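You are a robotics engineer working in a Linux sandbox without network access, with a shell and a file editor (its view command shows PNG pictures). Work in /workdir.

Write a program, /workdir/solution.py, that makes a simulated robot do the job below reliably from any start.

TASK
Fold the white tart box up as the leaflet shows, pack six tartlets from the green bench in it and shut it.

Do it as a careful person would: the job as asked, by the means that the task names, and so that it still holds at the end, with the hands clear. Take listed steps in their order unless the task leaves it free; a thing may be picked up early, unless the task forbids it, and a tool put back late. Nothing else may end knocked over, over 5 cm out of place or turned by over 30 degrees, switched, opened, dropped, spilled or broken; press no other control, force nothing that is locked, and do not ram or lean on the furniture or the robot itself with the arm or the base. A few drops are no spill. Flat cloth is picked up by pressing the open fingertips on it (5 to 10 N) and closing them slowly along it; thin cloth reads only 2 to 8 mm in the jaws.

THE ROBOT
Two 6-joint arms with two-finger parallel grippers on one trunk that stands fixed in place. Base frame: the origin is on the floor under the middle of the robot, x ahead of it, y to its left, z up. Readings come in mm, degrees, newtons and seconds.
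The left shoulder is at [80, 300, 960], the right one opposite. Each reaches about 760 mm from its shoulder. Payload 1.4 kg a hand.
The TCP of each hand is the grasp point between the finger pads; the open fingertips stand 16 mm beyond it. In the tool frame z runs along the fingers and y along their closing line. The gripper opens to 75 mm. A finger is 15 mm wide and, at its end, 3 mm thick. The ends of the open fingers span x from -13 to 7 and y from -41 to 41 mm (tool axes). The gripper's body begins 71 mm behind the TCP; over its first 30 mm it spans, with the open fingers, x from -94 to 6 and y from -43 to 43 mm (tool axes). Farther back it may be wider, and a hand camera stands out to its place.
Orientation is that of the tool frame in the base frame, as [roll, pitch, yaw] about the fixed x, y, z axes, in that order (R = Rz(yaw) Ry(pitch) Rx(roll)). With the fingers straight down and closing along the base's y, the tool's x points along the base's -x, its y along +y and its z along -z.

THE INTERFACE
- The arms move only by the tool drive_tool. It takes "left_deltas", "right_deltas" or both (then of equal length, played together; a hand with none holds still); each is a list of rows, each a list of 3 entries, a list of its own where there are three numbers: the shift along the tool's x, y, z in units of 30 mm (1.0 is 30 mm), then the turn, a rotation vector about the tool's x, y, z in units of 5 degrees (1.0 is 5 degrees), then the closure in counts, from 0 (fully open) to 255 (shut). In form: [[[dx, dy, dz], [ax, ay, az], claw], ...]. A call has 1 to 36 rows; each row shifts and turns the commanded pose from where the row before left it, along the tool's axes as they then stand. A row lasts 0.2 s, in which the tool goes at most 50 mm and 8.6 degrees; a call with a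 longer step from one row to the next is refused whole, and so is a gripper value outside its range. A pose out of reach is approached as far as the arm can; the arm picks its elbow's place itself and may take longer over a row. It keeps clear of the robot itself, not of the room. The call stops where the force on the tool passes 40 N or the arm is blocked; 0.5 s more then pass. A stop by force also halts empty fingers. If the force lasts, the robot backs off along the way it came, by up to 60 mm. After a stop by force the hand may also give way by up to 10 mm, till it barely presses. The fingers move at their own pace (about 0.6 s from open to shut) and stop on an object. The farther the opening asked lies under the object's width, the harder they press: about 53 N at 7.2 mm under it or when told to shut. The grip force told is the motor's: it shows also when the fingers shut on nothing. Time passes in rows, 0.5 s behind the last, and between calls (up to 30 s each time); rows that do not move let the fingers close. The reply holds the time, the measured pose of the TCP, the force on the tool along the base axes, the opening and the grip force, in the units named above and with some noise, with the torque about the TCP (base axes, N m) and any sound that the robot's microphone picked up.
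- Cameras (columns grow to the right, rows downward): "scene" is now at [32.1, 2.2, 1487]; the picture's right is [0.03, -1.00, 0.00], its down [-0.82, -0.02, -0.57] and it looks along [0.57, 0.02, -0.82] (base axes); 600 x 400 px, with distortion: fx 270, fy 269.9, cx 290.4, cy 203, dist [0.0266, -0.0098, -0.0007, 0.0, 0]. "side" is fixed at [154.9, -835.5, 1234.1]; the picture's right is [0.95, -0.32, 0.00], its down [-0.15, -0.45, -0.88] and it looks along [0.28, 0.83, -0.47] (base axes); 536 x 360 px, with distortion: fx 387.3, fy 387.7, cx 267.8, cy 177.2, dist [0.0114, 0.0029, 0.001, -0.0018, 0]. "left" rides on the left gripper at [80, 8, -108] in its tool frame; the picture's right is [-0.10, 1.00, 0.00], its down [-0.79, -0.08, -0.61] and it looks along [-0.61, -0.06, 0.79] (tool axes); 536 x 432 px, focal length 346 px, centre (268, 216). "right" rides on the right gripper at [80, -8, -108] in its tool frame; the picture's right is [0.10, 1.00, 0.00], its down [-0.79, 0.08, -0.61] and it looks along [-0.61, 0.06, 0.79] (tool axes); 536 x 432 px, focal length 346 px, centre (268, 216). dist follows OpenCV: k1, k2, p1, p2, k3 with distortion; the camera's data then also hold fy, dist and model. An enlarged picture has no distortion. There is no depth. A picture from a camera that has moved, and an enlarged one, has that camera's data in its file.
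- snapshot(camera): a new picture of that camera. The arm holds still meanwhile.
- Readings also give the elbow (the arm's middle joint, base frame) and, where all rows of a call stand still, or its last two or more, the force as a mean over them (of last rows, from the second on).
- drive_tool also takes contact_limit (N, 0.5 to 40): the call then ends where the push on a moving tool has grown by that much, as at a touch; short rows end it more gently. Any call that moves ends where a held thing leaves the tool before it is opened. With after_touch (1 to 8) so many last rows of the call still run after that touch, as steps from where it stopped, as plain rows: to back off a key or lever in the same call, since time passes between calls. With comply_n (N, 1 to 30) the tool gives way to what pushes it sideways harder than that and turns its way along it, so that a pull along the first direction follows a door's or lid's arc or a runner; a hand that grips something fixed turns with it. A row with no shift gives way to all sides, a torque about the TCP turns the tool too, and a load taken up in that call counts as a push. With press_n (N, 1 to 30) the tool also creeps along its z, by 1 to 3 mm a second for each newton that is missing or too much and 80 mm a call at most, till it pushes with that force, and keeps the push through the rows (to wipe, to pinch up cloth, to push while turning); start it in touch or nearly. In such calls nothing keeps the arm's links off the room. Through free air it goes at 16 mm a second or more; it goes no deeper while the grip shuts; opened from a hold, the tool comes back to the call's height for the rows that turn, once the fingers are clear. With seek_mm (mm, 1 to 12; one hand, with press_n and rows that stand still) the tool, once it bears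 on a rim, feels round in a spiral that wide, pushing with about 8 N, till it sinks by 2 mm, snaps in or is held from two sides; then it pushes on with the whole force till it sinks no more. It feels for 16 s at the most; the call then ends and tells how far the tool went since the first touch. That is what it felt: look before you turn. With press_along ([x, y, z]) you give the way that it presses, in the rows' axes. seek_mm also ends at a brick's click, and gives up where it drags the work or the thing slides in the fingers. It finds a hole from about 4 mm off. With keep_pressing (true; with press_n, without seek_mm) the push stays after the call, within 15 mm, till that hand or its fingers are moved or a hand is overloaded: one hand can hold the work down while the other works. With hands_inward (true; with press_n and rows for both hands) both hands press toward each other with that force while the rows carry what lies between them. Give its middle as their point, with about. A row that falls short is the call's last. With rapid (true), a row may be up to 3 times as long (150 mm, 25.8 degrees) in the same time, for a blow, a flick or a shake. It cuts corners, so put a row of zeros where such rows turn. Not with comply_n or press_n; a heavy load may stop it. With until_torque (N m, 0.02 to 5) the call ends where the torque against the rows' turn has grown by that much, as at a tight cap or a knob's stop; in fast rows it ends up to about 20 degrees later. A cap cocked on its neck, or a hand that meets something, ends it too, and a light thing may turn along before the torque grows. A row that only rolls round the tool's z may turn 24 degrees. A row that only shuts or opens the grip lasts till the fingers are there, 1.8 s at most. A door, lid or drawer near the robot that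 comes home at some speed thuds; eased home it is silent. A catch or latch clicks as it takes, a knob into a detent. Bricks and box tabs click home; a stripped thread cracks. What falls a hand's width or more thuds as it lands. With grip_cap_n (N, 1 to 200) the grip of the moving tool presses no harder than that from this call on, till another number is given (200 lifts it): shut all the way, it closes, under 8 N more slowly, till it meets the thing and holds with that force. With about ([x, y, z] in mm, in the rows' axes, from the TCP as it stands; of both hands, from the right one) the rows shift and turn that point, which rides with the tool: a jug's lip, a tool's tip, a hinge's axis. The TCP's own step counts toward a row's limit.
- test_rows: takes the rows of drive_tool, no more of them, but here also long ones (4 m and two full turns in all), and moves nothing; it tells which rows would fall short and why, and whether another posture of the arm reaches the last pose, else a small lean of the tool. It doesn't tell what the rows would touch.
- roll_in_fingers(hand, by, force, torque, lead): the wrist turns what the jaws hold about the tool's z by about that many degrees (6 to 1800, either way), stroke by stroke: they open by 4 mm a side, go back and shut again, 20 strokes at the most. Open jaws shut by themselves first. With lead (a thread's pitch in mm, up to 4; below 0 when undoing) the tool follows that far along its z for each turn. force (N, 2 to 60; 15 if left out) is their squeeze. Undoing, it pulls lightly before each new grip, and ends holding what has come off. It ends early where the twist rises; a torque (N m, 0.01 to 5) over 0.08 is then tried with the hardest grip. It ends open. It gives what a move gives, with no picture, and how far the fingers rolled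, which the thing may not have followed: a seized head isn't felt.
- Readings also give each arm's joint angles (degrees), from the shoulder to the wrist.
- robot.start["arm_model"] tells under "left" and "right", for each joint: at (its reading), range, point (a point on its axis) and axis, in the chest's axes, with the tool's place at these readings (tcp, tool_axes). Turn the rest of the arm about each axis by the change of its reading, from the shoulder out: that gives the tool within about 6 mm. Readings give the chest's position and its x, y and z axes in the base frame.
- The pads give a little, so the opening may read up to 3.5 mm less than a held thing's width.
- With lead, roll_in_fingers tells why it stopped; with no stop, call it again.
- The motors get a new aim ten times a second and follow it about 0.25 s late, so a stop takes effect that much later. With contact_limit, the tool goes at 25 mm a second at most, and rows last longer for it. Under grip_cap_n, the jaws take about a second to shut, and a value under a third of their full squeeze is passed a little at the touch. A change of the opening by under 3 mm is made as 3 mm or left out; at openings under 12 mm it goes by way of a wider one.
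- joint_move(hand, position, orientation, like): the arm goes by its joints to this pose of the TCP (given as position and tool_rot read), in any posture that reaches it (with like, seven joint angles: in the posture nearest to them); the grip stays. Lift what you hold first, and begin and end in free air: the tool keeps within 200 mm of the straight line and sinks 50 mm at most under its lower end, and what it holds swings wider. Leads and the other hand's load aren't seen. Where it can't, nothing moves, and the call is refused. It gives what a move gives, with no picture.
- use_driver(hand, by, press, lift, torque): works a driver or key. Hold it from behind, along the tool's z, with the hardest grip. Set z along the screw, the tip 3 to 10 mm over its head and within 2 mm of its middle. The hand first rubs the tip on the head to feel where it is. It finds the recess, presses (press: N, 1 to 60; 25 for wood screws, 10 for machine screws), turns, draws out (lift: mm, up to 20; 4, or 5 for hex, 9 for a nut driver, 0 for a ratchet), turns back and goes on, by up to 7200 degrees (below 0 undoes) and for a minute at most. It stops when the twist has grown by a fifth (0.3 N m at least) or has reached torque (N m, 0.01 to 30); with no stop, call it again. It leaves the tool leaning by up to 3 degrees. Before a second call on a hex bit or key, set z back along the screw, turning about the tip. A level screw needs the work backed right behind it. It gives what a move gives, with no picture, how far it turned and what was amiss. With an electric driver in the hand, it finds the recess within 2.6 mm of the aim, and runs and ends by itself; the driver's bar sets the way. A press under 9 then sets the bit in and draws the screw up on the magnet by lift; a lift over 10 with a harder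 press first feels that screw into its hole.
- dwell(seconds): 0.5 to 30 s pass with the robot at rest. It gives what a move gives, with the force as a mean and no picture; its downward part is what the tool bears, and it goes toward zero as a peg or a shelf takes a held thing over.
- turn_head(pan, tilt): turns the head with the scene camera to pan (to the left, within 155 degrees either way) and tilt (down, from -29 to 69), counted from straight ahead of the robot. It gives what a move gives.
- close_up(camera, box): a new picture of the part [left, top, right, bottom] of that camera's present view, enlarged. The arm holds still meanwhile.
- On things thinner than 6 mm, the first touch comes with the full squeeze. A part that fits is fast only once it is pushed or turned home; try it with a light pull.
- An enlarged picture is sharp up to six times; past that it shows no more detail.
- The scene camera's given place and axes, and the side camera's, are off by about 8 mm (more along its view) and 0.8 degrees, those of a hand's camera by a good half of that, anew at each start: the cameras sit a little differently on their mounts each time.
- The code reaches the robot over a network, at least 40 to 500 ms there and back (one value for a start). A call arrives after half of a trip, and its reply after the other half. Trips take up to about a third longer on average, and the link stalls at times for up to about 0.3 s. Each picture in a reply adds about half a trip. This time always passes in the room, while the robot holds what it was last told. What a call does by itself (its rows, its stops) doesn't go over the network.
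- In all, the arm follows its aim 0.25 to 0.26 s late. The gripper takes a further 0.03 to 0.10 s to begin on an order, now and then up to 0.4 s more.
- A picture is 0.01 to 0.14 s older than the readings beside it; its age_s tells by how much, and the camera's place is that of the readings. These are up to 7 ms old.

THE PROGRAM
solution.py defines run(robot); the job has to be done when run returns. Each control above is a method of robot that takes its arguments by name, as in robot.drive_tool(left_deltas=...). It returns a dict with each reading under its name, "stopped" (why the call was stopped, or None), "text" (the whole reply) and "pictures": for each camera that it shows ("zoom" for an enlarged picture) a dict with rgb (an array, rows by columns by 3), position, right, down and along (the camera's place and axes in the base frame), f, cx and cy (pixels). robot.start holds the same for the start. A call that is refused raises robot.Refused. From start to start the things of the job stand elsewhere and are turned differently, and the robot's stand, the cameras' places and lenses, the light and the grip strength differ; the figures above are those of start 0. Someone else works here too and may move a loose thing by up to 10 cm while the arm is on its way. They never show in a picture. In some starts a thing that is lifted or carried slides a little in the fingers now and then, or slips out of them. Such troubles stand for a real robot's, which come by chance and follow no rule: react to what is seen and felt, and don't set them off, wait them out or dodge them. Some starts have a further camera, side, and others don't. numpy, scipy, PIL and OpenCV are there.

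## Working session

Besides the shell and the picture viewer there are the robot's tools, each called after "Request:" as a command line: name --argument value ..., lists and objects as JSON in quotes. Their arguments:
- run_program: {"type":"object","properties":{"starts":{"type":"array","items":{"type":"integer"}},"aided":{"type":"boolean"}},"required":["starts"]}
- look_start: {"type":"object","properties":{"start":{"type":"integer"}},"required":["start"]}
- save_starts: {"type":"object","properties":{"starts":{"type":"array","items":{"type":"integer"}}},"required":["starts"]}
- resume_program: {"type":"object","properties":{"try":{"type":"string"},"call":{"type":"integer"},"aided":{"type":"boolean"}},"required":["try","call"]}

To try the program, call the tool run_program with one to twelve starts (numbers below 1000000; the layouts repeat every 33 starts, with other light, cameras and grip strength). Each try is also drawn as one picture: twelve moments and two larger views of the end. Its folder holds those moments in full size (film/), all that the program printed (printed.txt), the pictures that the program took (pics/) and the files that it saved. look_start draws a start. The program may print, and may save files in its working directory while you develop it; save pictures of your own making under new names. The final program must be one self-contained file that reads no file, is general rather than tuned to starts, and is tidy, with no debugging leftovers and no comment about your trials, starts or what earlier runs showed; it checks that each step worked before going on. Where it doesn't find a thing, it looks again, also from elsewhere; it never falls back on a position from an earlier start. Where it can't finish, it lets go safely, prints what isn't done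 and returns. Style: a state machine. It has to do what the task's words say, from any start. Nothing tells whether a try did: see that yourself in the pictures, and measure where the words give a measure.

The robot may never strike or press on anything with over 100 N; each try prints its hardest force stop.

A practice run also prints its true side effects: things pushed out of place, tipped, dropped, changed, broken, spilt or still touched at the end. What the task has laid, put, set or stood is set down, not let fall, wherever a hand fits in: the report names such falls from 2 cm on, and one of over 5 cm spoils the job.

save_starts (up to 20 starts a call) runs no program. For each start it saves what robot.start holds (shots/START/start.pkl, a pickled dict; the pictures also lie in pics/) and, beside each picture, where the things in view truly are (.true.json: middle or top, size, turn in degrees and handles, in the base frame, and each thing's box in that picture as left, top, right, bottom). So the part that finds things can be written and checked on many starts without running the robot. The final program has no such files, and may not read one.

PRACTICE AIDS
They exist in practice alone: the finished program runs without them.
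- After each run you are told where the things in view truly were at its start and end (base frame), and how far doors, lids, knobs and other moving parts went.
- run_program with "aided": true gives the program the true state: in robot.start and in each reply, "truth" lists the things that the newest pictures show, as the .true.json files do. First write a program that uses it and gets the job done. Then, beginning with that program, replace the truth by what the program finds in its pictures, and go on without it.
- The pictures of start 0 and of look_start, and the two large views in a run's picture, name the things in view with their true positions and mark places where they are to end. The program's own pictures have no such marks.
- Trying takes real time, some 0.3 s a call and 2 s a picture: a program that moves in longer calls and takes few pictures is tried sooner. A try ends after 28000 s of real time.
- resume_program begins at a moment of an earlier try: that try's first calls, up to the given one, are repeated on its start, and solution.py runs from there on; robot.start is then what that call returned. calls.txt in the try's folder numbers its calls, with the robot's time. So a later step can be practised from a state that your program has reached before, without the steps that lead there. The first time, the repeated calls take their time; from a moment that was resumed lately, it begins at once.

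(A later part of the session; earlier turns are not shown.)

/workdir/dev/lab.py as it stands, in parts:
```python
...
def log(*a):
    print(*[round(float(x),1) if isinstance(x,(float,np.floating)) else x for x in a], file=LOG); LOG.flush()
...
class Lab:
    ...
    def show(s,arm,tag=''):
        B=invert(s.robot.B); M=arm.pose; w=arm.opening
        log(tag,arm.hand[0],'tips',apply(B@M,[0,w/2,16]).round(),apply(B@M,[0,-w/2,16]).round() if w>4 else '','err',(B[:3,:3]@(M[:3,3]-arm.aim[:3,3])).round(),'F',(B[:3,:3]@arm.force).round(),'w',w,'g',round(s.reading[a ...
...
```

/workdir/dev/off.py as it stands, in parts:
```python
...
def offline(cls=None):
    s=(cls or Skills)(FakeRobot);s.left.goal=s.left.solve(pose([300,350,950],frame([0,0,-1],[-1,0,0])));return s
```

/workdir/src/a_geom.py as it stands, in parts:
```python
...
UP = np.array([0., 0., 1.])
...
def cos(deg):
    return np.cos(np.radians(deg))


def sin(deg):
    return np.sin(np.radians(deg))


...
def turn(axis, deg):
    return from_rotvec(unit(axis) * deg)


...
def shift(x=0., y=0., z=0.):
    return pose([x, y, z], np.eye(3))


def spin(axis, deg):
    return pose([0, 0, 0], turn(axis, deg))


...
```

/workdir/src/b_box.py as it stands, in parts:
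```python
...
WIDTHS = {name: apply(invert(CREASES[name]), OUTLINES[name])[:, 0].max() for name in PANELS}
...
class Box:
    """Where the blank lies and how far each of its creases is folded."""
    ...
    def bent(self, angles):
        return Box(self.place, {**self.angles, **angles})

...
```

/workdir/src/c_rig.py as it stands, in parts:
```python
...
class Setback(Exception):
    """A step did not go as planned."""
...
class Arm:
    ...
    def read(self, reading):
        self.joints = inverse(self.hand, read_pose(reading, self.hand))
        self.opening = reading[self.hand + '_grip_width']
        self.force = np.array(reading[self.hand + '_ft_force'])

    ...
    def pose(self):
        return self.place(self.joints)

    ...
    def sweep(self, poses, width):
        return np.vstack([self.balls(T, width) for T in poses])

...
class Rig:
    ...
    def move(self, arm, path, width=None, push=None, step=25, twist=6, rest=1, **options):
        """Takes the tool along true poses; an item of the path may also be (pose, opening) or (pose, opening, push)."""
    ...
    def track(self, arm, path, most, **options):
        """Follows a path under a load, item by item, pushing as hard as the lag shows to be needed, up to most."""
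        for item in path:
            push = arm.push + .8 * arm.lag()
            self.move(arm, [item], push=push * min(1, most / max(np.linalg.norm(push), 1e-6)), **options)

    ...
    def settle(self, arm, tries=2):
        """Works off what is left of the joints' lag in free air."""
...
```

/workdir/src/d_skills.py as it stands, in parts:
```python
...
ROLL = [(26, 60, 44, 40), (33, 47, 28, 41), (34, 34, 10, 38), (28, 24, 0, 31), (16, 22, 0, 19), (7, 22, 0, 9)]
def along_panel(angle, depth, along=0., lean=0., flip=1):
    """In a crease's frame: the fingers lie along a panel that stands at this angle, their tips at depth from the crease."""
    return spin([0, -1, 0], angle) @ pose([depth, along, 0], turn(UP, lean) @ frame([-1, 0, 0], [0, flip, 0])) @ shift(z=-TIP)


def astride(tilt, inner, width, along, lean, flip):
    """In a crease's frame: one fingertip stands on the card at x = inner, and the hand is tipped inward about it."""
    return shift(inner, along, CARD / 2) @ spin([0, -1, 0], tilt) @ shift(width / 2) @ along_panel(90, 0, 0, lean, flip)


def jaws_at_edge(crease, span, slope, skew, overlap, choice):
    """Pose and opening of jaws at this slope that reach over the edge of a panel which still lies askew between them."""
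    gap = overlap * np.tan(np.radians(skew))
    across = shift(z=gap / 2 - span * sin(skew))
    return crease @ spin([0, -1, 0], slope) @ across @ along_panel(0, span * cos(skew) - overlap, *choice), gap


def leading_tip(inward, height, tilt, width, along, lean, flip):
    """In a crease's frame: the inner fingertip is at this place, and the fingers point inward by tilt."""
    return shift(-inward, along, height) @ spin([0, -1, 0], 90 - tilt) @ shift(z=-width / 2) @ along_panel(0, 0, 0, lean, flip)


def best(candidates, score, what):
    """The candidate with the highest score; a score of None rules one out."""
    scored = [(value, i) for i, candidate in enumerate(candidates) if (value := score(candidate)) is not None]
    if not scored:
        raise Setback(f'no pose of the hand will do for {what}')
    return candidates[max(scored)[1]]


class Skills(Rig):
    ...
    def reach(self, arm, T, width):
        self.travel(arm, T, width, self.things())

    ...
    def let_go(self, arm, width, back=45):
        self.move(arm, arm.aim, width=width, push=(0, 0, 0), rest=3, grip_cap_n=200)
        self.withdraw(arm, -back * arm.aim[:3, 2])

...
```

```bash
cd /workdir; cat src/d_skills.py; cat dev/lab.py dev/x0.py dev/x.py dev/mk.sh dev/last.sh dev/mkr.py
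```

```text
# ------------------------------------------------------------------ handling the card


# The way of the leading fingertip that rolls the front wall over: inward of the crease, height, tilt, opening.
RAISE = [(-135, 40, 52, 0), (-124, 9, 52, 0), (-71, 9, 52, 0), (-65, 24, 52, 0), (-54, 42, 53, 10), (-39, 56, 54, 22), (-23, 64, 55, 30),
         (-6, 68, 55, 34), (12, 67, 52, 38)]
ROLL = [(26, 60, 44, 40), (33, 47, 28, 41), (34, 34, 10, 38), (28, 24, 0, 31), (16, 22, 0, 19), (7, 22, 0, 9)]


def along_panel(angle, depth, along=0., lean=0., flip=1):
    """In a crease's frame: the fingers lie along a panel that stands at this angle, their tips at depth from the crease."""
    return spin([0, -1, 0], angle) @ pose([depth, along, 0], turn(UP, lean) @ frame([-1, 0, 0], [0, flip, 0])) @ shift(z=-TIP)


def astride(tilt, inner, width, along, lean, flip):
    """In a crease's frame: one fingertip stands on the card at x = inner, and the hand is tipped inward about it."""
    return shift(inner, along, CARD / 2) @ spin([0, -1, 0], tilt) @ shift(width / 2) @ along_panel(90, 0, 0, lean, flip)


def jaws_at_edge(crease, span, slope, skew, overlap, choice):
    """Pose and opening of jaws at this slope that reach over the edge of a panel which still lies askew between them."""
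    gap = overlap * np.tan(np.radians(skew))
    across = shift(z=gap / 2 - span * sin(skew))
    return crease @ spin([0, -1, 0], slope) @ across @ along_panel(0, span * cos(skew) - overlap, *choice), gap


def leading_tip(inward, height, tilt, width, along, lean, flip):
    """In a crease's frame: the inner fingertip is at this place, and the fingers point inward by tilt."""
    return shift(-inward, along, height) @ spin([0, -1, 0], 90 - tilt) @ shift(z=-width / 2) @ along_panel(0, 0, 0, lean, flip)


def best(candidates, score, what):
    """The candidate with the highest score; a score of None rules one out."""
    scored = [(value, i) for i, candidate in enumerate(candidates) if (value := score(candidate)) is not None]
    if not scored:
        raise Setback(f'no pose of the hand will do for {what}')
    return candidates[max(scored)[1]]


class Skills(Rig):
    """What the hands can do with the box. self.box is the box as it was last seen."""

    def things(self):
        card = self.box.points()
        return np.c_[card, np.full(len(card), 2.)]

    def standing(self, *spared):
        """Balls on the card that stands off the bench, but for these panels."""
        card = self.box.points(spared)
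        card = card[card[:, 2] > BENCH + 12]
        return np.c_[card, np.zeros(len(card))]

    def reach(self, arm, T, width):
        self.travel(arm, T, width, self.things())

    def withdraw(self, arm, step):
        """Shifts the hand by as much of this step as the arm allows."""
        for part in (1, .8, .6, .4, .2):
            T = shift(*np.multiply(step, part)) @ arm.aim
            if arm.room(T, arm.width) > .6:
                return self.move(arm, T, push=(0, 0, 0), rest=0)

    def let_go(self, arm, width, back=45):
        self.move(arm, arm.aim, width=width, push=(0, 0, 0), rest=3, grip_cap_n=200)
        self.withdraw(arm, -back * arm.aim[:3, 2])

    def press(self, arm, T, width, force):
        """Sets the fingertips down at T and pushes down."""
        self.reach(arm, shift(z=45) @ T, width)
        self.move(arm, shift(z=10) @ T)
        self.settle(arm)
        T = shift(z=-3) @ T
        self.move(arm, [T, (T, None, (0, 0, -force))], step=5)

    def release(self, arm):
        self.move(arm, arm.aim, push=(0, 0, 0), rest=0)
        self.withdraw(arm, 45 * UP)

    def slide_blank(self, target):
        """Drags the flat blank over the bench with the open fingertips pressed on its floor."""
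        arm, start = self.right, self.box.place

        def poses(choice):
            grip = fingertips([*choice[0], CARD], heading(choice[1]))
            return [blend(start, target, t) @ grip for t in (0, .5, 1)]

        def score(choice):
            room = min(arm.room(shift(z=z) @ T, OPEN) for T in poses(choice) for z in (0, 45))
            return min(room, 15) - np.abs(choice[0]).sum() / 20 if room > 3 else None

        choice = best([((x, y), a) for x in (-30, 0, 30) for y in (0, 30) for a in range(0, 360, 30)], score, 'sliding the blank')
        path = [shift(z=-3) @ T for T in poses(choice)]
        self.press(arm, poses(choice)[0], OPEN, 11)
        way = path[-1][:3, 3] - path[0][:3, 3]
        push = way / max(np.linalg.norm(way), 20) * 5 - 11 * UP
        self.move(arm, [(path[0], None, push)] + path[1:], step=12, twist=3)
        self.show(arm,'slid')
        self.release(arm)

    def prise(self, name, spots, span=None, headroom=0, inset=6, dk=4, kmax=55, margin=10, cap=15, flips=(1,-1)):
        """Lifts a panel that lies on the bench: the jaws take it from its crease to its edge, and the hand tips inward."""
        arm, crease, angle = self.right, self.box.crease(name), self.box.angles[name]
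        span = span or WIDTHS[name]
        first, last = (21, 14) if angle < 15 else (13, 10)
        extent = span * cos(angle) + CARD / 2 * sin(angle)
        width = min(extent + inset + margin, OPEN)
        level = -np.degrees(CARD / width) - .9
        other = np.vstack([self.other(arm), self.standing(*hanging_on(name))])

        def most_tilt(choice):
            T = crease @ astride(level, -inset, width, *choice)
            rooms = [arm.room(P, width, other) for P in (T, T @ shift(z=-55), shift(x=-14) @ T)]
            if min(rooms) <= 3:
                return None
            tilts = [k for k in range(5, kmax + 5, 5) if arm.room(crease @ astride(k, -inset, extent, *choice), extent, other) <= 3]
            return min(tilts, default=kmax + 5) - 5, min(*rooms, 10)

        def score(choice):
            found = most_tilt(choice)
            return found and sum(found) - .2 * abs(choice[1]) - .02 * abs(choice[0])

        choice = best([(a, lean, flip) for a in spots for lean in (0, -15, 15) for flip in flips], score, 'lifting the ' + name)
        tilt = most_tilt(choice)[0]
        log('prise',name,angle,choice,tilt)
        T = crease @ astride(level, -inset, width, *choice)
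        height = span * sin(angle) + headroom
        self.reach(arm, T @ shift(z=-height - 40), width)
        self.move(arm, T @ shift(z=-height - 12))
        self.settle(arm)
        T = shift(z=-3) @ T
        self.move(arm, T @ shift(z=-8), rest=0)
        self.move(arm, [T, (T, None, (0, 0, -first))], step=5)
        self.move(arm, T, width=0, rest=5, grip_cap_n=cap)
        held = arm.opening
        self.show(arm,'  held')
        inner = -inset + (width - held) / 2
        if held > extent - 8:
            self.move(arm, [(shift(z=-3) @ crease @ astride(k, inner, held, *choice), 0, (0, 0, -np.interp(k, [20, 45], [first, last])))
                            for k in np.r_[np.arange(level + dk, tilt, dk), tilt]], rest=0, twist=9, grip_cap_n=cap)
        self.show(arm,'  tilted')
        self.move(arm, [(shift(z=6) @ arm.aim, None, (0, 0, 0)), (shift(z=10) @ arm.aim, min(arm.opening + 16, OPEN))],
                  width=min(arm.opening + 4, OPEN), rest=1, grip_cap_n=200)
        self.move(arm, T @ shift(z=-55 - headroom), twist=8, rest=0)

    def plan_pinch(self, name, spots, target, place):
        """How to close the jaws on a panel that stands a little open, and how far it can be folded with the box at place."""
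        arm, crease, angle, span = self.right, self.box.crease(name), self.box.angles[name], WIDTHS[name]
        moved = Box(place, self.box.angles).crease(name)
        other, plans = self.other(arm), []
        for ahead in (0, 12, 24, 34, 44, 52, 58):
            start = angle + ahead
            if angle < 15 or start > max(95, angle):
                continue
            lowest = max(5 * cos(ahead) / sin(angle), (4 + (span * sin(ahead) + 11) * cos(start)) / sin(start))
            for choice in [(a, lean, flip) for a in spots for lean in (0, -15, 15, -30, 30) for flip in (1, -1)]:
                overlap = min(span * cos(ahead) - lowest - .12 * abs(choice[1]), 26)
                if overlap < 13:
                    continue
                closing = [jaws_at_edge(crease, span, start, skew, overlap, choice) for skew in np.linspace(ahead, 0, 8)]
                entry, width = closing[0][0], closing[0][1] + 19
                room = min(arm.room(T, w, other) for T, w in ((entry, width), (entry @ shift(z=-45), width), closing[-1]))
                if room <= 3:
                    continue
                blocked = [a for a in np.r_[np.arange(80, target, 5), target]
                           if arm.room(moved @ along_panel(a, span - overlap, *choice), 3, other) <= 3]
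                top = blocked[0] - 5 if blocked else target
                if top >= 90:
                    value = top + min(room, 10) + .5 * min(overlap, 20) - .2 * ahead - .15 * abs(choice[1]) - .03 * abs(choice[0])
                    plans.append((value, dict(start=start, top=top, depth=span - overlap, closing=closing, choice=choice, moved=moved)))
        return max(plans, key=lambda plan: plan[0])[1] if plans else None

    def fold(self, name, plan):
        """Pinches a panel, turns it about its crease past upright and brings it back to where it will rest."""
        arm, crease = self.right, self.box.crease(name)
        log('fold',name,{k:np.round(v,1).tolist() for k,v in plan.items() if k not in('closing','moved')})

        def at(angle, hinge=plan['moved']):
            return hinge @ along_panel(angle, plan['depth'], *plan['choice'])

        poses, widths = zip(*plan['closing'])
        self.reach(arm, poses[0] @ shift(z=-45), widths[0] + 19)
        self.move(arm, poses[0] @ shift(z=-30))
        self.settle(arm)
        self.move(arm, poses[0], step=6)
        self.move(arm, [(poses[0], widths[0] + 8)] + list(zip(poses[:1] + poses, widths + (0,))), rest=3)
        self.show(arm,'shut')
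        if not 1 < arm.opening < 8:
            raise Setback(f'the jaws did not close on the {name}')
        upright = max(plan['start'], 80)
        self.move(arm, [at(a, crease) for a in np.linspace(plan['start'], upright, 6)] + [at(upright)], step=14, twist=5)
        self.move(arm, [at(a) for a in np.linspace(upright, plan['top'], 10)], twist=8, rest=10)
        self.show(arm,'top')
        self.move(arm, [at(a) for a in np.linspace(plan['top'], max(sprung(plan['top']), upright), 9)], twist=8)
        self.let_go(arm, 30, 50)

    def hold_upright(self, name, spots, obstacles):
        """Stands the jaws astride a side: one fingertip presses the floor down and the other finger keeps the side upright."""
        arm, crease, span = self.right, self.box.crease(name), WIDTHS[name]
        obstacles = np.vstack([obstacles, self.standing(*hanging_on(name))])
        inset, tilt = min(50, OPEN - 10 - span * cos(self.box.angles[name])), 8
        width = CARD / 2 + inset * cos(tilt) + span * cos(95 - tilt)

        def score(choice):
            T = crease @ astride(tilt, -inset, OPEN, *choice)
            room = min(arm.room(T, OPEN, obstacles), arm.room(T @ shift(z=-75), OPEN))
            return min(room, 12) - .05 * abs(choice[1]) - .1 * abs(choice[0]) if room > 3 else None

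        choice = best([(a, lean, flip) for a in spots for lean in (0, -15, 15, -28, 28, -40, 40) for flip in (1, -1)], score, 'holding the ' + name)
        log('hold',choice,score(choice))
        T = shift(z=-2) @ crease @ astride(tilt, -inset, OPEN, *choice)
        self.reach(arm, T @ shift(z=-span / cos(choice[1]) - 25), OPEN)
        self.move(arm, T @ shift(z=-span / cos(choice[1]) - 10))
        self.settle(arm)
        self.move(arm, [T @ shift(z=-12), T, (T, None, -14 * UP)], step=8, rest=0)
        self.move(arm, (shift(z=-2) @ crease @ astride(tilt, -inset, width, *choice), width), step=2)

    def plan_press(self, arm, spots, obstacles):
        """A pose of the shut hand with its fingertips on one of these spots, as upright as may be."""
        def place(choice):
            spot, tilt, swing, roll = choice
            way = heading(bearing(spot - arm_base(arm.hand)) + swing) * sin(tilt) - UP * cos(tilt)
            return fingertips(spot, heading(roll), way)

        obstacles = np.vstack([obstacles, self.standing()])

        def score(choice):
            T = place(choice)
            room = arm.room(T, 0, obstacles)
            if room > 3:
                room = min(room, arm.room(shift(z=45) @ T, 0, obstacles), (apply(T, hand_hull(0))[:, 2].min() - BENCH - 18) / 2)
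            return min(room, 10) - .12 * choice[1] if room > 3 else None

        return place(best([(spot, tilt, swing, roll) for spot in spots for tilt in (0, 15, 25, 35, 45)
                           for swing in (range(-90, 91, 30) if tilt else (0,)) for roll in range(0, 360, 30)], score, 'holding the box'))

    def ear_pose(self, name, angle, side_angle, flip, lean):
        crease = self.box.bent({PANELS[name][0]: side_angle}).crease(name)
        upward = np.sign(crease[2, 1])
        return crease @ along_panel(angle, 41, upward * 29, (90 + lean) * upward, flip)

    def plan_ear(self, name, target=150):
        arm, angle = self.right, self.box.angles[name]

        def poses(choice):
            ahead, *grip = choice
            return [self.ear_pose(name, a, *grip) @ shift(z=z)
                    for a, z in [(a, 0) for a in np.linspace(angle + ahead, target, 9)] + [(angle + ahead, -45), (85, -40)]]

        def score(choice):
            room = min(arm.room(T, 20) for T in poses(choice))
            return min(room, 10) - .1 * choice[0] - .2 * abs(choice[1] - 86) - .15 * abs(choice[3]) if room > 2.5 else None

        choice = best([(ahead, side, flip, lean) for ahead in (0, 12, 24) for side in (78, 86) for flip in (1, -1)
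                       for lean in (0, -12, 12)], score, 'folding the ' + name)
        log(name,angle,choice,score(choice))
        return choice, poses(choice)

    def fold_ear(self, name, choice, target=150):
        """Pinches an ear from above and turns it about its upright crease, while the other hand holds the box."""
        arm, angle, side = self.right, self.box.angles[name], self.box.angles[PANELS[name][0]]
        ahead, *grip = choice
        T = self.ear_pose(name, angle + ahead, *grip)
        start = pose(self.ear_pose(name, angle + ahead / 3, (side + grip[0]) / 2, *grip[1:])[:3, 3], T[:3, :3])
        width = 26 + abs(side - grip[0]) * .6 + ahead * .7
        self.reach(arm, start @ shift(z=-50), width)
        self.move(arm, start @ shift(z=-30))
        self.settle(arm)
        self.move(arm, start, step=6)
        self.move(arm, (T, 0), step=3, rest=3)
        self.show(arm,'shut')
        if not 1 < arm.opening < 8:
            raise Setback(f'the jaws did not close on the {name}')
        self.move(arm, [self.ear_pose(name, a, *grip) for a in np.linspace(angle + ahead, target, 21)], twist=8)
        self.show(arm,'top')
        self.move(arm, [self.ear_pose(name, a, *grip) for a in np.linspace(target, sprung(target + 4), 10)], twist=8)
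        self.let_go(arm, 26, 45)



    def roll_front(self):
        """The left hand shovels the front wall up, rolls the inner wall over the ears and squeezes it home."""
        arm = self.left

        def path(choice):
            crease = self.box.crease('front wall')
            return [(crease @ leading_tip(*point, *choice), point[3]) for point in RAISE + ROLL]

        def score(choice):
            room = min(arm.room(T, width) for T, width in path(choice))
            return min(room, 12) - .12 * abs(choice[1]) - .05 * abs(choice[0]) if room > 3 else None

        choice = best([(a, lean, flip) for a in (-25, 0, 25) for lean in (0, -12, 12, -24, 24, -36, 36) for flip in (1, -1)], score, 'the front wall')
        swept = np.vstack([arm.balls(T, width) for T, width in path(choice)])
        log('roll',choice,score(choice))
        self.hold_upright('near side', (-10,-25,-40,10,25,40), swept)
        self.show(self.right,'hold');self.look()
        points = path(choice)
        self.reach(arm, points[0][0], 0)
        self.settle(arm)
        crease = self.box.crease('front wall')
        self.move(arm, points[1:3], step=9);self.show(arm,str(RAISE[2]))
        for i in range(3,len(RAISE)):
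            push = crease[:3, :3] @ unit([-RAISE[i][1], 0, -RAISE[i][0]]) * 1.5
            self.move(arm, points[i:i+1], push=push, step=9, twist=4);self.show(arm,str(RAISE[i]))
        for i in range(len(ROLL)):
            self.track(arm, [points[len(RAISE)+i]], 10, step=9, twist=4);self.show(arm,str(ROLL[i])+str(arm.push))
        self.track(arm, [(arm.aim, 0)], 10, rest=4);self.show(arm,'sq')
import pickle
LOG = open('log.txt', 'w')
np.set_printoptions(precision=1, suppress=True, linewidth=200)
def log(*a):
    print(*[round(float(x),1) if isinstance(x,(float,np.floating)) else x for x in a], file=LOG); LOG.flush()
CAL0={'right':([-0.08,0.3,0.4,0.3,-0.1,-2.3],[4,.8,-2.2,-.08,-.75,0]),'left':([.9,.55,-.34,-3.55,.04,.19],[-9.2,4,-2.1,.18,-.9,0])}
RESUME=None;TRACE=8
class Counter:
    def __init__(s,robot,n): s._r=robot; s.n=n; s.start=robot.start; s.Refused=robot.Refused; s.known={}; s.B=None; s.tilt=0; s.tarts=[]; s.note(robot.start)
    def note(s,r):
        for t in r.get('truth',[]):
            if 'now' in t and 'tart box' in t['name']:
                s.known[t['name'][15:].replace('right','near').replace('left','far').replace('lid wing','wing').replace('lid flap','flap').replace('tuck ','')]=t['now']
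            if t['name']=='white tart box': s.B=pose([t['centre'][0],t['centre'][1],750],turn(UP,t['yaw'])); s.tilt=t['tilt']
        ta=[t['centre'] for t in r.get('truth',[]) if t['name']=='tartlet']
        if len(ta)==6: s.tarts=ta
        for l in r.get('text','').split('\n'):
            if any(k in l for k in('sound','hear','click','short','thud')): log('  !!',l[:160])
    def __getattr__(s,k):
        f=getattr(s._r,k)
        def g(**kw):
            s.n+=1; B=s.B; r=f(**kw); s.note(r)
            if B is not None and np.linalg.norm(s.B[:3,3]-B[:3,3])>TRACE:
                import traceback
                log('  ~moved',(s.B[:2,3]-B[:2,3]).round(),k,[f.name+':'+str(f.lineno) for f in traceback.extract_stack() if f.name not in('g','send','move','run','main','<module>','withdraw') and 'solution' in f.filename][-2:])
            return r
        return g
def dump(o):
    if isinstance(o,(Arm,Box)): return (type(o).__name__,{k:dump(v) for k,v in o.__dict__.items()})
    return o
def undump(o):
    if isinstance(o,tuple) and len(o)==2 and isinstance(o[0],str) and o[0] in('Arm','Box'):
        x=object.__new__(globals()[o[0]]); x.__dict__.update({k:undump(v) for k,v in o[1].items()}); return x
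    return o
class Lab:
    "mixin for experiments: truth in place of vision, marks for resuming"
    def begin(s,robot):
        s.marks={}
        if RESUME:
            d=pickle.loads(RESUME[1]); s.robot=Counter(robot,RESUME[0]); s.robot.known,s.robot.B,s.robot.tarts=d.pop('_truth')
            s.__dict__.update({k:undump(v) for k,v in d.items()}); s.reading=robot.start; return False
        s.robot=Counter(robot,0); Rig.__init__(s,s.robot)
        s.cam={k:v for k,v in robot.start['pictures']['scene'].items() if k!='rgb'}
        for arm in(s.left,s.right):
            o,m=CAL0[arm.hand]; c=arm_base(arm.hand); arm.offsets=np.array(o); arm.mount=shift(*c)@pose(m[:3],from_rotvec(m[3:]))@shift(*-c)
        s.box=Box(s.robot.B); return True
    def mark(s,name):
        d={k:dump(v) for k,v in s.__dict__.items() if k not in('robot','marks','reading')}; d['_truth']=(s.robot.known,s.robot.B,s.robot.tarts)
        s.marks[name]=(s.robot.n,pickle.dumps(d)); pickle.dump(s.marks,open('marks.pkl','wb')); log('MARK',name,s.robot.n)
    def state(s):
        R=s.robot; return f"box{R.B[:2,3].round()} y{bearing(R.B[:,0])%360:.0f} t{R.tilt:.0f} "+' '.join(f"{''.join(x[0] for x in k.split())}={v:.0f}" for k,v in R.known.items() if abs(v)>1.5 and (k in s.watch or not s.watch))
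    watch=()
    def show(s,arm,tag=''):
        B=invert(s.robot.B); M=arm.pose; w=arm.opening
        log(tag,arm.hand[0],'tips',apply(B@M,[0,w/2,16]).round(),apply(B@M,[0,-w/2,16]).round() if w>4 else '','err',(B[:3,:3]@(M[:3,3]-arm.aim[:3,3])).round(),'F',(B[:3,:3]@arm.force).round(),'w',w,'g',round(s.reading[arm.hand+'_gripper_force']),s.state())
    def zoom(s,X,mm=150):
        p=s.cam; d=apply(s.robot.B,X)-p['position']; z=d@p['along']; u=p['cx']+p['f']*(d@p['right'])/z; v=p['cy']+p['f']*(d@p['down'])/z; k=p['f']*mm/z
        return s.robot.close_up(camera='scene',box=[float(max(u-k,0)),float(max(v-k*2/3,0)),float(min(u+k,600)),float(min(v+k*2/3,400))])
    def look(s,*names,X=None,mm=260):
        s.zoom([0,40,20] if X is None else X,mm); s.box=Box(s.robot.B,dict(s.robot.known)); log('look',s.state()); return s.box

def run(robot):
    import traceback
    s=X();s.begin(robot)
    try: s.main()
    except (Exception,SystemExit) as e: log('FAILED',repr(e)[:200],[f.name+':'+str(f.lineno) for f in traceback.extract_tb(e.__traceback__)][1:])
class X(Lab,Skills):
    def __init__(s): pass
    def side(s,name,W=None,target=135):
        for i in range(5):
            s.look()
            plan=s.plan_pinch(name,(0,-40,40),target,s.box.place if W is None else W)
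            if plan: return s.fold(name,plan)
            s.prise(name,(0,-40,40))
        raise SystemExit
    def front_ear(s,name,spots):
        s.look();c,P=s.plan_ear(name)
        T=s.plan_press(s.left,apply(s.box.place,spots),s.right.sweep(P,20))
        s.reach(s.right,shift(z=15)@P[-2],30)
        s.press(s.left,T,0,10);s.show(s.left,'hold');s.look()
        s.fold_ear(name,c);s.release(s.left);s.reach(s.left,pose([330,130,900],frame([0,-.3,-1],[-1,.3,0])),0);s.look()
def main(s):
    s.watch=('near side','far side','near front ear','far front ear','front wall','wall top','inner wall')
    s.roll_front();s.look();s.mark('squeezed')
    s.let_go(s.left,30);s.let_go(s.right,75,70);s.look();s.mark('rolled')
#!/bin/sh
# usage: mk.sh [run mark]  -> builds solution.py from src + lab + x.py
cd /workdir; python3 - "$@" <<'PY'
import sys,pickle,glob
src=''.join(open(f).read() for f in sorted(glob.glob('src/[a-y]_*.py')))+open('dev/lab.py').read()
if len(sys.argv)>2:
    d=glob.glob(f'runs/{sys.argv[1]}*')[0];m=pickle.load(open(d+'/marks.pkl','rb'))[sys.argv[2]];src+=f'\nRESUME={m!r}\n';print(d[5:],m[0])
src+=open('dev/x0.py').read()+open('dev/x.py').read()+'\nX.main=main\n';open('solution.py','w').write(src);compile(src,'solution.py','exec')
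PY
#!/bin/sh
cd /workdir; cat $(ls -d runs/* | tail -1)/log.txt | sed 's/  */ /g; s/\[ /[/g; s/ \]/]/g; s/\.\([] ]\)/\1/g'
import sys,pickle,glob
run,name=sys.argv[1:3]
d=glob.glob(f'/workdir/runs/{run}*')[0]
m=pickle.load(open(d+'/marks.pkl','rb'))[name]
src=''.join(open('/workdir/dev/'+f).read() for f in ['lib.py','boxm.py','exp_base.py'])+f'\nRESUME={m!r}\n'+''.join(open(f).read() for f in sys.argv[3:])
open('/workdir/solution.py','w').write(src);compile(src,'s','exec');print(d.split('/')[-1],m[0])
```

```bash
cd /workdir; ls runs | tail -5; ls runs/054*; ls runs/054*/pics | head -30; ls start0 start0/pics; cat shots/0/pics/000_scene.true.json | head -c 3000
```

```text
050_start0
051_start0
052_start0
053_start0
054_start0
calls.txt
film
film.png
log.txt
marks.pkl
pics
printed.txt
solution.py
181_zoom.json
181_zoom.png
188_zoom.json
188_zoom.png
208_zoom.json
208_zoom.png
213_zoom.json
213_zoom.png
start0:
pics

start0/pics:
000_left.json
000_left.png
000_right.json
000_right.png
000_scene.json
000_scene.png
000_side.json
000_side.png
{"time_s": 0.0, "things": [{"name": "white tart box", "centre": [441.0, -94.0, 751.0], "size": [208.0, 158.0, 3.0], "yaw": 165.0, "tilt": 0, "foot_top_z": [750.0, 753.0], "box": [292, 212, 357, 268]}, {"name": "tartlet", "centre": [388.0, 171.0, 760.0], "size": [49.0, 49.0, 19.0], "yaw": -89.0, "tilt": 0, "foot_top_z": [750.0, 769.0], "box": [231, 235, 247, 250]}, {"name": "white tart box inside", "top": [441.0, -96.0, 753.0], "size": [181.0, 121.0], "yaw": 165.0}, {"name": "tartlet", "centre": [389.0, 295.0, 760.0], "size": [49.0, 49.0, 19.0], "yaw": -41.0, "tilt": 0, "foot_top_z": [750.0, 769.0], "box": [190, 233, 206, 249]}, {"name": "tartlet", "centre": [580.0, 150.0, 760.0], "size": [49.0, 49.0, 19.0], "yaw": 87.0, "tilt": 0, "foot_top_z":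 [750.0, 769.0], "box": [246, 186, 261, 199]}, {"name": "tartlet", "centre": [463.0, 152.0, 760.0], "size": [49.0, 49.0, 19.0], "yaw": -25.0, "tilt": 0, "foot_top_z": [750.0, 769.0], "box": [241, 214, 256, 229]}, {"name": "tartlet", "centre": [619.0, 256.0, 760.0], "size": [49.0, 49.0, 19.0], "yaw": 123.0, "tilt": 0, "foot_top_z": [750.0, 769.0], "box": [218, 177, 232, 189]}, {"name": "tartlet", "centre": [482.0, 294.0, 760.0], "size": [49.0, 49.0, 19.0], "yaw": 22.0, "tilt": 0, "foot_top_z": [750.0, 769.0], "box": [197, 208, 213, 223]}, {"name": "white tart box right side", "centre": [317.0, -60.0, 751.0], "moves": "turns", "axis": [0.26, 0.96, 0.0], "pivot": [341.0, -67.0, 751.0], "now": 0.0, "shut_open": [90.0, 0.0], "box": [288, 254, 339, 286]}, {"name": "white tart box right back ear", "centre": [290.0, -160.0, 751.0], "handles": [[288.0, -181.0, 751.0]], "moves": "turns", "axis": [-0.96, 0.26, 0.0], "pivot": [296.0, -133.0, 751.0], "now": 0.0, "shut_open": [90.0, 0.0], "box": [342, 273, 363, 290]}, {"name": "white tart box right front ear", "centre": [345.0, 41.0, 751.0], "handles": [[355.0, 62.0, 751.0]], "moves": "turns", "axis": [0.96, -0.26, 0.0], "pivot": [336.0, 13.0, 751.0], "now": -0.0, "shut_open": [90.0, 0.0], "box": [270, 250, 293, 269]}, {"name": "white tart box back wall", "centre": [414.0, -194.0, 751.0], "moves": "turns", "axis": [-0.96, 0.26, 0.0], "pivot": [420.0, -170.0, 751.0], "now": -0.0, "shut_open": [90.0, 0.0], "box": [346, 212, 372, 275]}, {"name": "white tart box right lid wing", "centre": [273.0, -261.0, 751.0], "handles": [[256.0, -268.0, 751.0]], "moves": "turns", "axis": [0.26, 0.96, 0.0], "pivot": [292.0, -263.0, 751.0], "now": 0.0, "shut_open": [90.0, 0.0], "box": [364, 274, 414, 302]}, {"name": "white tart box front wall", "centre":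 [468.0, 6.0, 751.0], "moves": "turns", "axis": [0.96, -0.26, 0.0], "pivot": [462.0, -18.0, 751.0], "now": -0.0, "shut_open": [90.0, 0.0], "box": [277, 196, 311, 254]}, {"name": "white tart box wall top", "centre": [476.0, 33.0, 751.0], "moves": "turns", "axis": [0.96, -0.26, 0.0], "pivot": [475.0, 30.0, 751.0], "now": -0.0, "shut_open": [90.0, 0.0], "box": [275, 196, 296, 249]}, {"name": "white tart box inner wall", "centre": [483.0, 59.0, 
```

View /workdir/runs/054_start0/film.png

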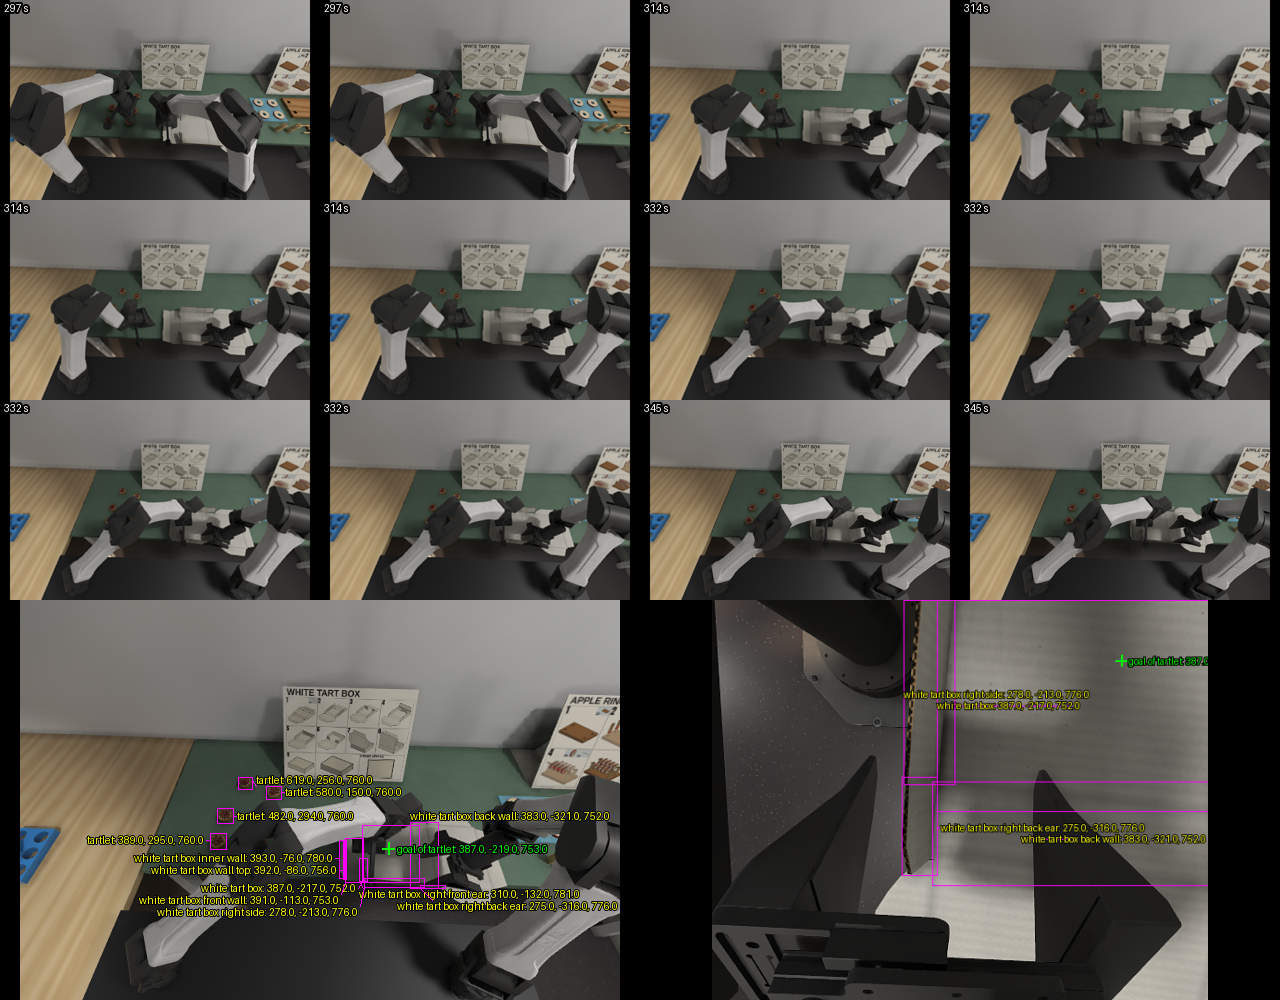

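```bash
cd /workdir; cat runs/054_start0/log.txt | sed 's/  */ /g; s/\[ /[/g; s/ \]/]/g; s/\.\([] ]\)/\1/g' | cut -c1-230; echo; cat runs/053_start0/log.txt | sed 's/  */ /g; s/\[ /[/g; s/ \]/]/g; s/\.\([] ]\)/\1/g' | cut -c1-230; ls pics | head; cat dev/mont.py dev/off.py
```

```text
roll (0, 24, 1) 9.1
hold (40, 28, -1) 5.8
hold r tips [52 41 2] [106 41 9] err [-1 0 1] F [10 2 18] w 54.0 g 5 box[370 -210] y179 t0 ns=92 nfe=76 iw=22 fs=82 ffe=77
look box[370 -210] y179 t0 ns=92 nfe=76 iw=22 fs=82 ffe=77
(-71, 9, 52, 0) l tips [-1 -159 4] err [-2 -9 -6] F [5 -8 6] w 0.0 g 41 box[371 -210] y179 t0 ns=92 nfe=76 wt=3 iw=28 fs=82 ffe=77
(-65, 24, 52, 0) l tips [-2 -147 23] err [-3 -3 -3] F [2 -3 -8] w 0.0 g 41 box[371 -210] y179 t0 ns=91 nfe=76 fw=4 wt=8 iw=38 fs=82 ffe=77
(-54, 42, 53, 10) l tips [-2 -153 18] [-2 -146 26] err [-3 -13 -17] F [0 -5 -9] w 10.0 g 0 box[371 -210] y179 t0 ns=91 nfe=76 fw=6 wt=9 iw=39 fs=82 ffe=77
(-39, 56, 54, 22) l tips [-0 -156 15] [-1 -142 31] err [-2 -24 -25] F [1 -8 -7] w 21.1 g 0 box[371 -210] y179 t0 ns=90 nfe=77 fw=8 wt=11 iw=44 fs=82 ffe=77
(-23, 64, 55, 30) l tips [3 -148 18] [1 -130 41] err [-5 -25 -22] F [4 -13 6] w 29.2 g 0 box[375 -212] y178 t0 ns=89 nfe=78 fw=17 wt=17 iw=57 fs=82 ffe=77
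(-6, 68, 55, 34) l tips [3 -123 30] [1 -102 56] err [-5 -15 -12] F [5 -11 4] w 33.7 g 0 box[375 -213] y178 t0 ns=89 nfe=78 fw=18 wt=22 iw=89 fs=82 ffe=77
(12, 67, 52, 38) l tips [4 -125 18] [1 -100 45] err [-7 -28 -20] F [7 -17 6] w 37.0 g 2 box[377 -215] y177 t0 ns=91 nfe=78 fw=4 wt=19 iw=100 fs=82 ffe=77
(26, 60, 44, 40)[0.2 -8.5 -2.1] l tips [18 -63 47] [19 -35 76] err [6 24 13] F [7 -4 4] w 40.0 g 0 box[378 -217] y176 t0 ns=91 nfe=80 fw=5 wt=6 iw=72 fs=82 ffe=78
(33, 47, 28, 41)[-0.9 -3.7 1] l tips [13 -57 51] [13 -24 73] err [1 29 22] F [6 -9 1] w 40.0 g 0 box[378 -217] y176 t0 ns=91 nfe=80 fw=5 wt=6 iw=63 fs=82 ffe=78
(34, 34, 10, 38)[-0.4 -0.2 0.6] l tips [15 -83 30] [13 -47 37] err [2 5 2] F [9 -12 1] w 37.0 g 0 box[378 -217] y176 t0 ns=91 nfe=80 fw=5 wt=6 iw=63 fs=82 ffe=78
(28, 24, 0, 31)[-0.2 0.3 0.5] l tips [15 -88 24] [14 -58 24] err [1 -1 -1] F [9 -14 0] w 30.0 g 0 box[379 -217] y176 t0 ns=91 nfe=80 fw=5 wt=6 iw=63 fs=82 ffe=78
(16, 22, 0, 19)[-0.1 0 0.6] l tips [16 -90 22] [15 -71 22] err [2 -2 -2] F [-8 13 -1] w 18.9 g 0 box[379 -217] y176 t0 ns=91 nfe=80 fw=5 wt=6 iw=63 fs=82 ffe=78
(7, 22, 0, 9)[0 -0.1 0.7] l tips [15 -84 22] [15 -76 22] err [2 2 -1] F [-9 14 -2] w 8.1 g 0 box[379 -217] y176 t0 ns=91 nfe=80 fw=5 wt=6 iw=63 fs=82 ffe=78
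sq l tips [15 -81 22] err [1 2 -1] F [-5 8 -3] w 0.0 g 40 box[379 -217] y176 t0 ns=91 nfe=80 fw=5 wt=6 iw=63 fs=82 ffe=78
look box[379 -217] y176 t0 ns=91 nfe=80 fw=5 wt=6 iw=63 fs=82 ffe=78
MARK squeezed 167
look box[387 -217] y178 t0 ns=79 nfe=77 fw=5 wt=6 iw=63 fs=82 ffe=78
MARK rolled 172

roll (0, 24, 1) 9.1 [[0.9 -0.4 0.1]
 [-0.4 -0.8 0.4]
 [-0.1 -0.4 -0.9]
 [1.8 21.5 17.3]]
hold r tips [-2 17 -0] err [-2 2 0] F [1 -0 17] w 0.0 g 37 box[370 -211] y179 t0 ns=79 nfe=76 iw=22 fs=82 ffe=77
look box[370 -211] y179 t0 ns=79 nfe=76 iw=22 fs=82 ffe=77
(-71, 9, 52, 0) l tips [-2 -157 5] err [-2 -7 -5] F [5 -8 5] w 0.0 g 41 box[370 -211] y179 t0 ns=79 nfe=76 fw=2 wt=3 iw=28 fs=82 ffe=77
(-65, 24, 52, 0) l tips [-3 -145 26] err [-2 -1 1] F [1 -2 -6] w 0.0 g 41 box[370 -211] y179 t0 ns=79 nfe=76 fw=11 wt=6 iw=35 fs=82 ffe=77
(-54, 42, 53, 10) l tips [-2 -148 26] [-2 -142 33] err [-2 -8 -9] F [0 -3 -9] w 9.6 g 0 box[370 -211] y179 t0 ns=79 nfe=76 fw=18 wt=6 iw=33 fs=82 ffe=77
(-39, 56, 54, 22) l tips [-1 -147 26] [-2 -134 43] err [-1 -15 -14] F [3 -9 -5] w 21.5 g 0 box[370 -211] y179 t0 ns=79 nfe=76 fw=25 wt=9 iw=40 fs=82 ffe=77
(-23, 64, 55, 30) l tips [-1 -128 35] [-2 -110 59] err [-2 -8 -6] F [3 -9 5] w 30.0 g 0 box[370 -211] y179 t0 ns=77 nfe=78 fw=53 wt=7 iw=34 fs=80 ffe=80
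(-6, 68, 55, 34) l tips [-4 -106 43] [-4 -86 71] err [-4 -1 1] F [4 -8 6] w 34.0 g 0 box[370 -211] y179 t0 ns=75 nfe=84 fw=74 wt=6 iw=32 fs=78 ffe=85
(12, 67, 52, 38) l tips [-4 -90 42] [-4 -68 72] err [-4 -1 4] F [5 -8 4] w 37.0 g 0 box[370 -211] y179 t0 ns=75 nfe=89 fw=89 wt=6 iw=31 fs=78 ffe=89
(26, 60, 44, 40)[-0.2 -1.7 -1.2] l tips [-4 -81 39] [-4 -53 68] err [-4 -0 6] F [5 -11 5] w 40.0 g 0 box[370 -211] y179 t0 ns=74 nfe=123 fw=97 wt=11 iw=40 fs=75 ffe=126
(33, 47, 28, 41)[0.3 -2.2 -2.9] l tips [-6 -71 41] [-6 -37 61] err [-6 9 12] F [5 -11 5] w 40.0 g 0 box[370 -211] y179 t0 ns=70 nfe=148 fw=104 wt=16 iw=50 fs=69 ffe=145
(34, 34, 10, 38)[0.4 -1.4 -3.8] l tips [-8 -64 45] [-8 -28 55] err [-8 16 18] F [7 -12 6] w 37.4 g 2 box[370 -211] y179 t0 ns=66 nfe=151 fw=106 wt=24 iw=52 fs=66 ffe=151
(28, 24, 0, 31)[0.5 -0.4 -5.9] l tips [-9 -62 49] [-8 -30 52] err [-8 19 25] F [8 -12 10] w 31.8 g 2 box[370 -211] y179 t0 ns=65 nfe=155 fw=108 wt=24 iw=56 fs=65 ffe=155
(16, 22, 0, 19)[1.1 0.7 -9.7] l tips [-11 -62 50] [-11 -42 51] err [-10 19 27] F [-3 8 12] w 20.0 g 7 box[370 -211] y179 t0 ns=62 nfe=158 fw=109 wt=24 iw=60 fs=62 ffe=158
(7, 22, 0, 9)[0.5 1.7 -9.8] l tips [-10 -62 49] [-10 -50 50] err [-10 20 26] F [-4 11 12] w 11.8 g 21 box[371 -212] y179 t0 ns=60 nfe=162 fw=111 wt=25 iw=70 fs=60 ffe=162
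sq l tips [-10 -57 55] err [-10 19 31] F [-3 7 12] w 0.0 g 41 box[371 -212] y179 t0 ns=58 nfe=148 fw=111 wt=14 iw=54 fs=58 ffe=148
look box[371 -212] y179 t0 ns=58 nfe=148 fw=111 wt=14 iw=54 fs=58 ffe=148
MARK squeezed 166
look box[371 -212] y179 t0 ns=63 nfe=100 fw=84 wt=14 iw=58 fs=65 ffe=98
MARK rolled 171
import sys,glob
from PIL import Image, ImageDraw
def mont(files,out='/workdir/m.png',cols=3,w=None):
    ims=[Image.open(f).convert('RGB') for f in files]
    if w: ims=[m.resize((w,int(m.height*w/m.width)),Image.LANCZOS) for m in ims]
    W=max(m.width for m in ims);H=max(m.height for m in ims)
    cols=min(cols,len(ims))
    M=Image.new('RGB',(W*cols,H*((len(ims)+cols-1)//cols)))
    for i,(m,f) in enumerate(zip(ims,files)):
        ImageDraw.Draw(m).text((3,3),f.split('/')[-1],fill=(255,255,0)); M.paste(m,((i%cols)*W,(i//cols)*H))
    M.save(out)
if __name__=='__main__':
    cols=int(sys.argv[1]); w=int(sys.argv[2]) or None
    mont(sys.argv[3:],cols=cols,w=w)
import glob,sys
exec(''.join(open(f).read() for f in sorted(glob.glob('/workdir/src/[a-y]_*.py')))+open('/workdir/dev/lab.py').read().replace("open('log.txt', 'w')","sys.stdout"))
class FakeRobot: start=pickle.load(open('/workdir/shots/0/start.pkl','rb'))
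def offline(cls=None):
    s=(cls or Skills)(FakeRobot);s.left.goal=s.left.solve(pose([300,350,950],frame([0,0,-1],[-1,0,0])));return s
```

```bash
cd /workdir
python3 - <<'E'
import re
s=open('src/d_skills.py').read()
i=s.index('    def roll_front(self):')
s=s[:i].rstrip()+'''

    def front_pose(self, wall, total, depth, choice):
        """The jaws pinch the inner wall, which stands at total while the front wall stands at wall."""
        bend = total - wall
        return self.box.bent({'front wall': wall, 'wall top': .4 * bend}).crease('inner wall') @ along_panel(.6 * bend, depth, *choice)

    def plan_raise(self, most=130):
        arm, angles, span = self.left, self.box.angles, WIDTHS['inner wall'] - 3
        below = angles['front wall'] + angles['wall top']
        hinge, angle = self.box.crease('inner wall') @ spin([0, 1, 0], below), below + angles['inner wall']
        plans = []
        for ahead in (0, 8, 16, 24, 32):
            start = angle + ahead
            lowest = (4 + (span * sin(ahead) + 11) * cos(start)) / sin(start)
            for choice in [(a, lean, flip) for a in (-15, 0, 15) for lean in (0, -12, 12, -24, 24, -34, 34) for flip in (1, -1)]:
                overlap = min(span * cos(ahead) - lowest - .12 * abs(choice[1]), 24)
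                if overlap < 13:
                    continue
                closing = [jaws_at_edge(hinge, span, start, skew, overlap, choice) for skew in np.linspace(ahead, 0, 6)]
                entry, width = closing[0][0], closing[0][1] + 19
                room = min(arm.room(T, w) for T, w in ((entry, width), (entry @ shift(z=-45), width), closing[-1]))
                if room <= 3:
                    continue
                tops = [t for t in range(100, most + 1, 5) if min(arm.room(self.front_pose(a, t, span - overlap, choice), 3) for a in (0, 45, 90)) > 3]
                if tops:
                    value = .5 * tops[-1] + min(room, 10) + .5 * min(overlap, 20) - .2 * ahead - .15 * abs(choice[1]) - .03 * abs(choice[0])
                    plans.append((value, dict(start=start, top=tops[-1], depth=span - overlap, closing=closing, choice=choice, room=room)))
        return max(plans, key=lambda plan: plan[0])[1] if plans else None

    def pinch(self, arm, closing, what):
        poses, widths = zip(*closing)
        self.reach(arm, poses[0] @ shift(z=-45), widths[0] + 19)
        self.move(arm, poses[0] @ shift(z=-30))
        self.settle(arm)
        self.move(arm, poses[0], step=6)
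        self.move(arm, [(poses[0], widths[0] + 8)] + list(zip(poses[:1] + poses, widths + (0,))), rest=3)
        self.show(arm,'shut')
        if not 1 < arm.opening < 8:
            raise Setback(f'the jaws did not close on the {what}')

    def raise_front(self, plan):
        arm, crease, top = self.left, self.box.crease('front wall'), plan['top']

        def at(wall, total):
            return self.front_pose(wall, total, plan['depth'], plan['choice'])

        self.pinch(arm, plan['closing'], 'inner wall')
        self.move(arm, [at(0, t) for t in np.linspace(plan['start'], top, 12)], push=-UP, twist=8, rest=3);self.show(arm,'pre')
        for a in (30,60,75,90):
            self.move(arm, [(at(w, top), None, crease[:3, :3] @ [-sin(w), 0, cos(w)] * np.interp(w, [0, 90], [-1, 2.5])) for w in (a-10,a-5,a)], step=8);self.show(arm,'a%d'%a)
        self.move(arm, [at(a, top - (90 - a) / 4) for a in (80, 70, 60, 48)], push=(0, 0, 0), step=8);self.show(arm,'back')
        self.let_go(arm, 30, 45)

    def plan_roll(self):
        arm, crease = self.left, self.box.crease('front wall')

        def path(choice):
            return [(crease @ leading_tip(*point, *choice), point[3]) for point in ROLL]

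        def score(choice):
            room = min(arm.room(T, width) for T, width in path(choice))
            return min(room, 12) - .12 * abs(choice[1]) - .05 * abs(choice[0]) if room > 3 else None

        choice = best([(a, lean, flip) for a in (-25, 0, 25) for lean in (0, -12, 12, -24, 24, -36, 36) for flip in (1, -1)], score, 'the front wall')
        log('roll',choice,score(choice))
        return path(choice)

    def roll_front(self, path):
        """The left hand pushes the front wall up, rolls the inner wall over the ears and squeezes it home."""
        arm = self.left
        self.reach(arm, *path[0])
        self.settle(arm)
        for i in range(1,len(path)):
            self.track(arm, [path[i]], 8, step=9, twist=4);self.show(arm,str(ROLL[i])+str(arm.push))
        self.track(arm, [(arm.aim, 0)], 10, rest=4);self.show(arm,'sq')
'''
s=re.sub(r"RAISE = .*?\nROLL = [^\n]*\n","ROLL = [(-62, 72, 50, 50), (-30, 72, 50, 50), (0, 74, 50, 50), (18, 74, 50, 50), (30, 68, 42, 50), (38, 54, 26, 48), (36, 38, 10, 42), (29, 26, 0, 33), (17, 22, 0, 20), (7, 22, 0, 9)]\n",s,flags=re.S)
open('src/d_skills.py','w').write(s)
E
cat > dev/t.py <<'E'
exec(open('/workdir/dev/off.py').read())
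s=offline();s.box=Box(pose([370,-211,750],turn(UP,179)),{'near side':79,'far side':82,'near front ear':76,'far front ear':77,'inner wall':22})
for most in(115,130,145):
    p=s.plan_raise(most);print({k:np.round(v,1).tolist() for k,v in p.items() if k!='closing'})
    sw=s.left.sweep([s.front_pose(a,p['top'],p['depth'],p['choice']) for a in(0,45,90)],3)
    for ch in [(a,l,f) for a in(10,40) for l in(-28,0,28,40) for f in(1,-1)]:
        r=s.right.room(s.box.crease('near side')@astride(8,-50,75,*ch),75,sw)
        if r>2:print('  ',ch,round(r,1))
s.plan_roll()
E
python3 dev/t.py
```

```text
Traceback (most recent call last):
  File "/workdir/dev/t.py", line 4, in <module>
    p=s.plan_raise(most);print({k:np.round(v,1).tolist() for k,v in p.items() if k!='closing'})
                                                                    ^^^^^^^
AttributeError: 'NoneType' object has no attribute 'items'
```

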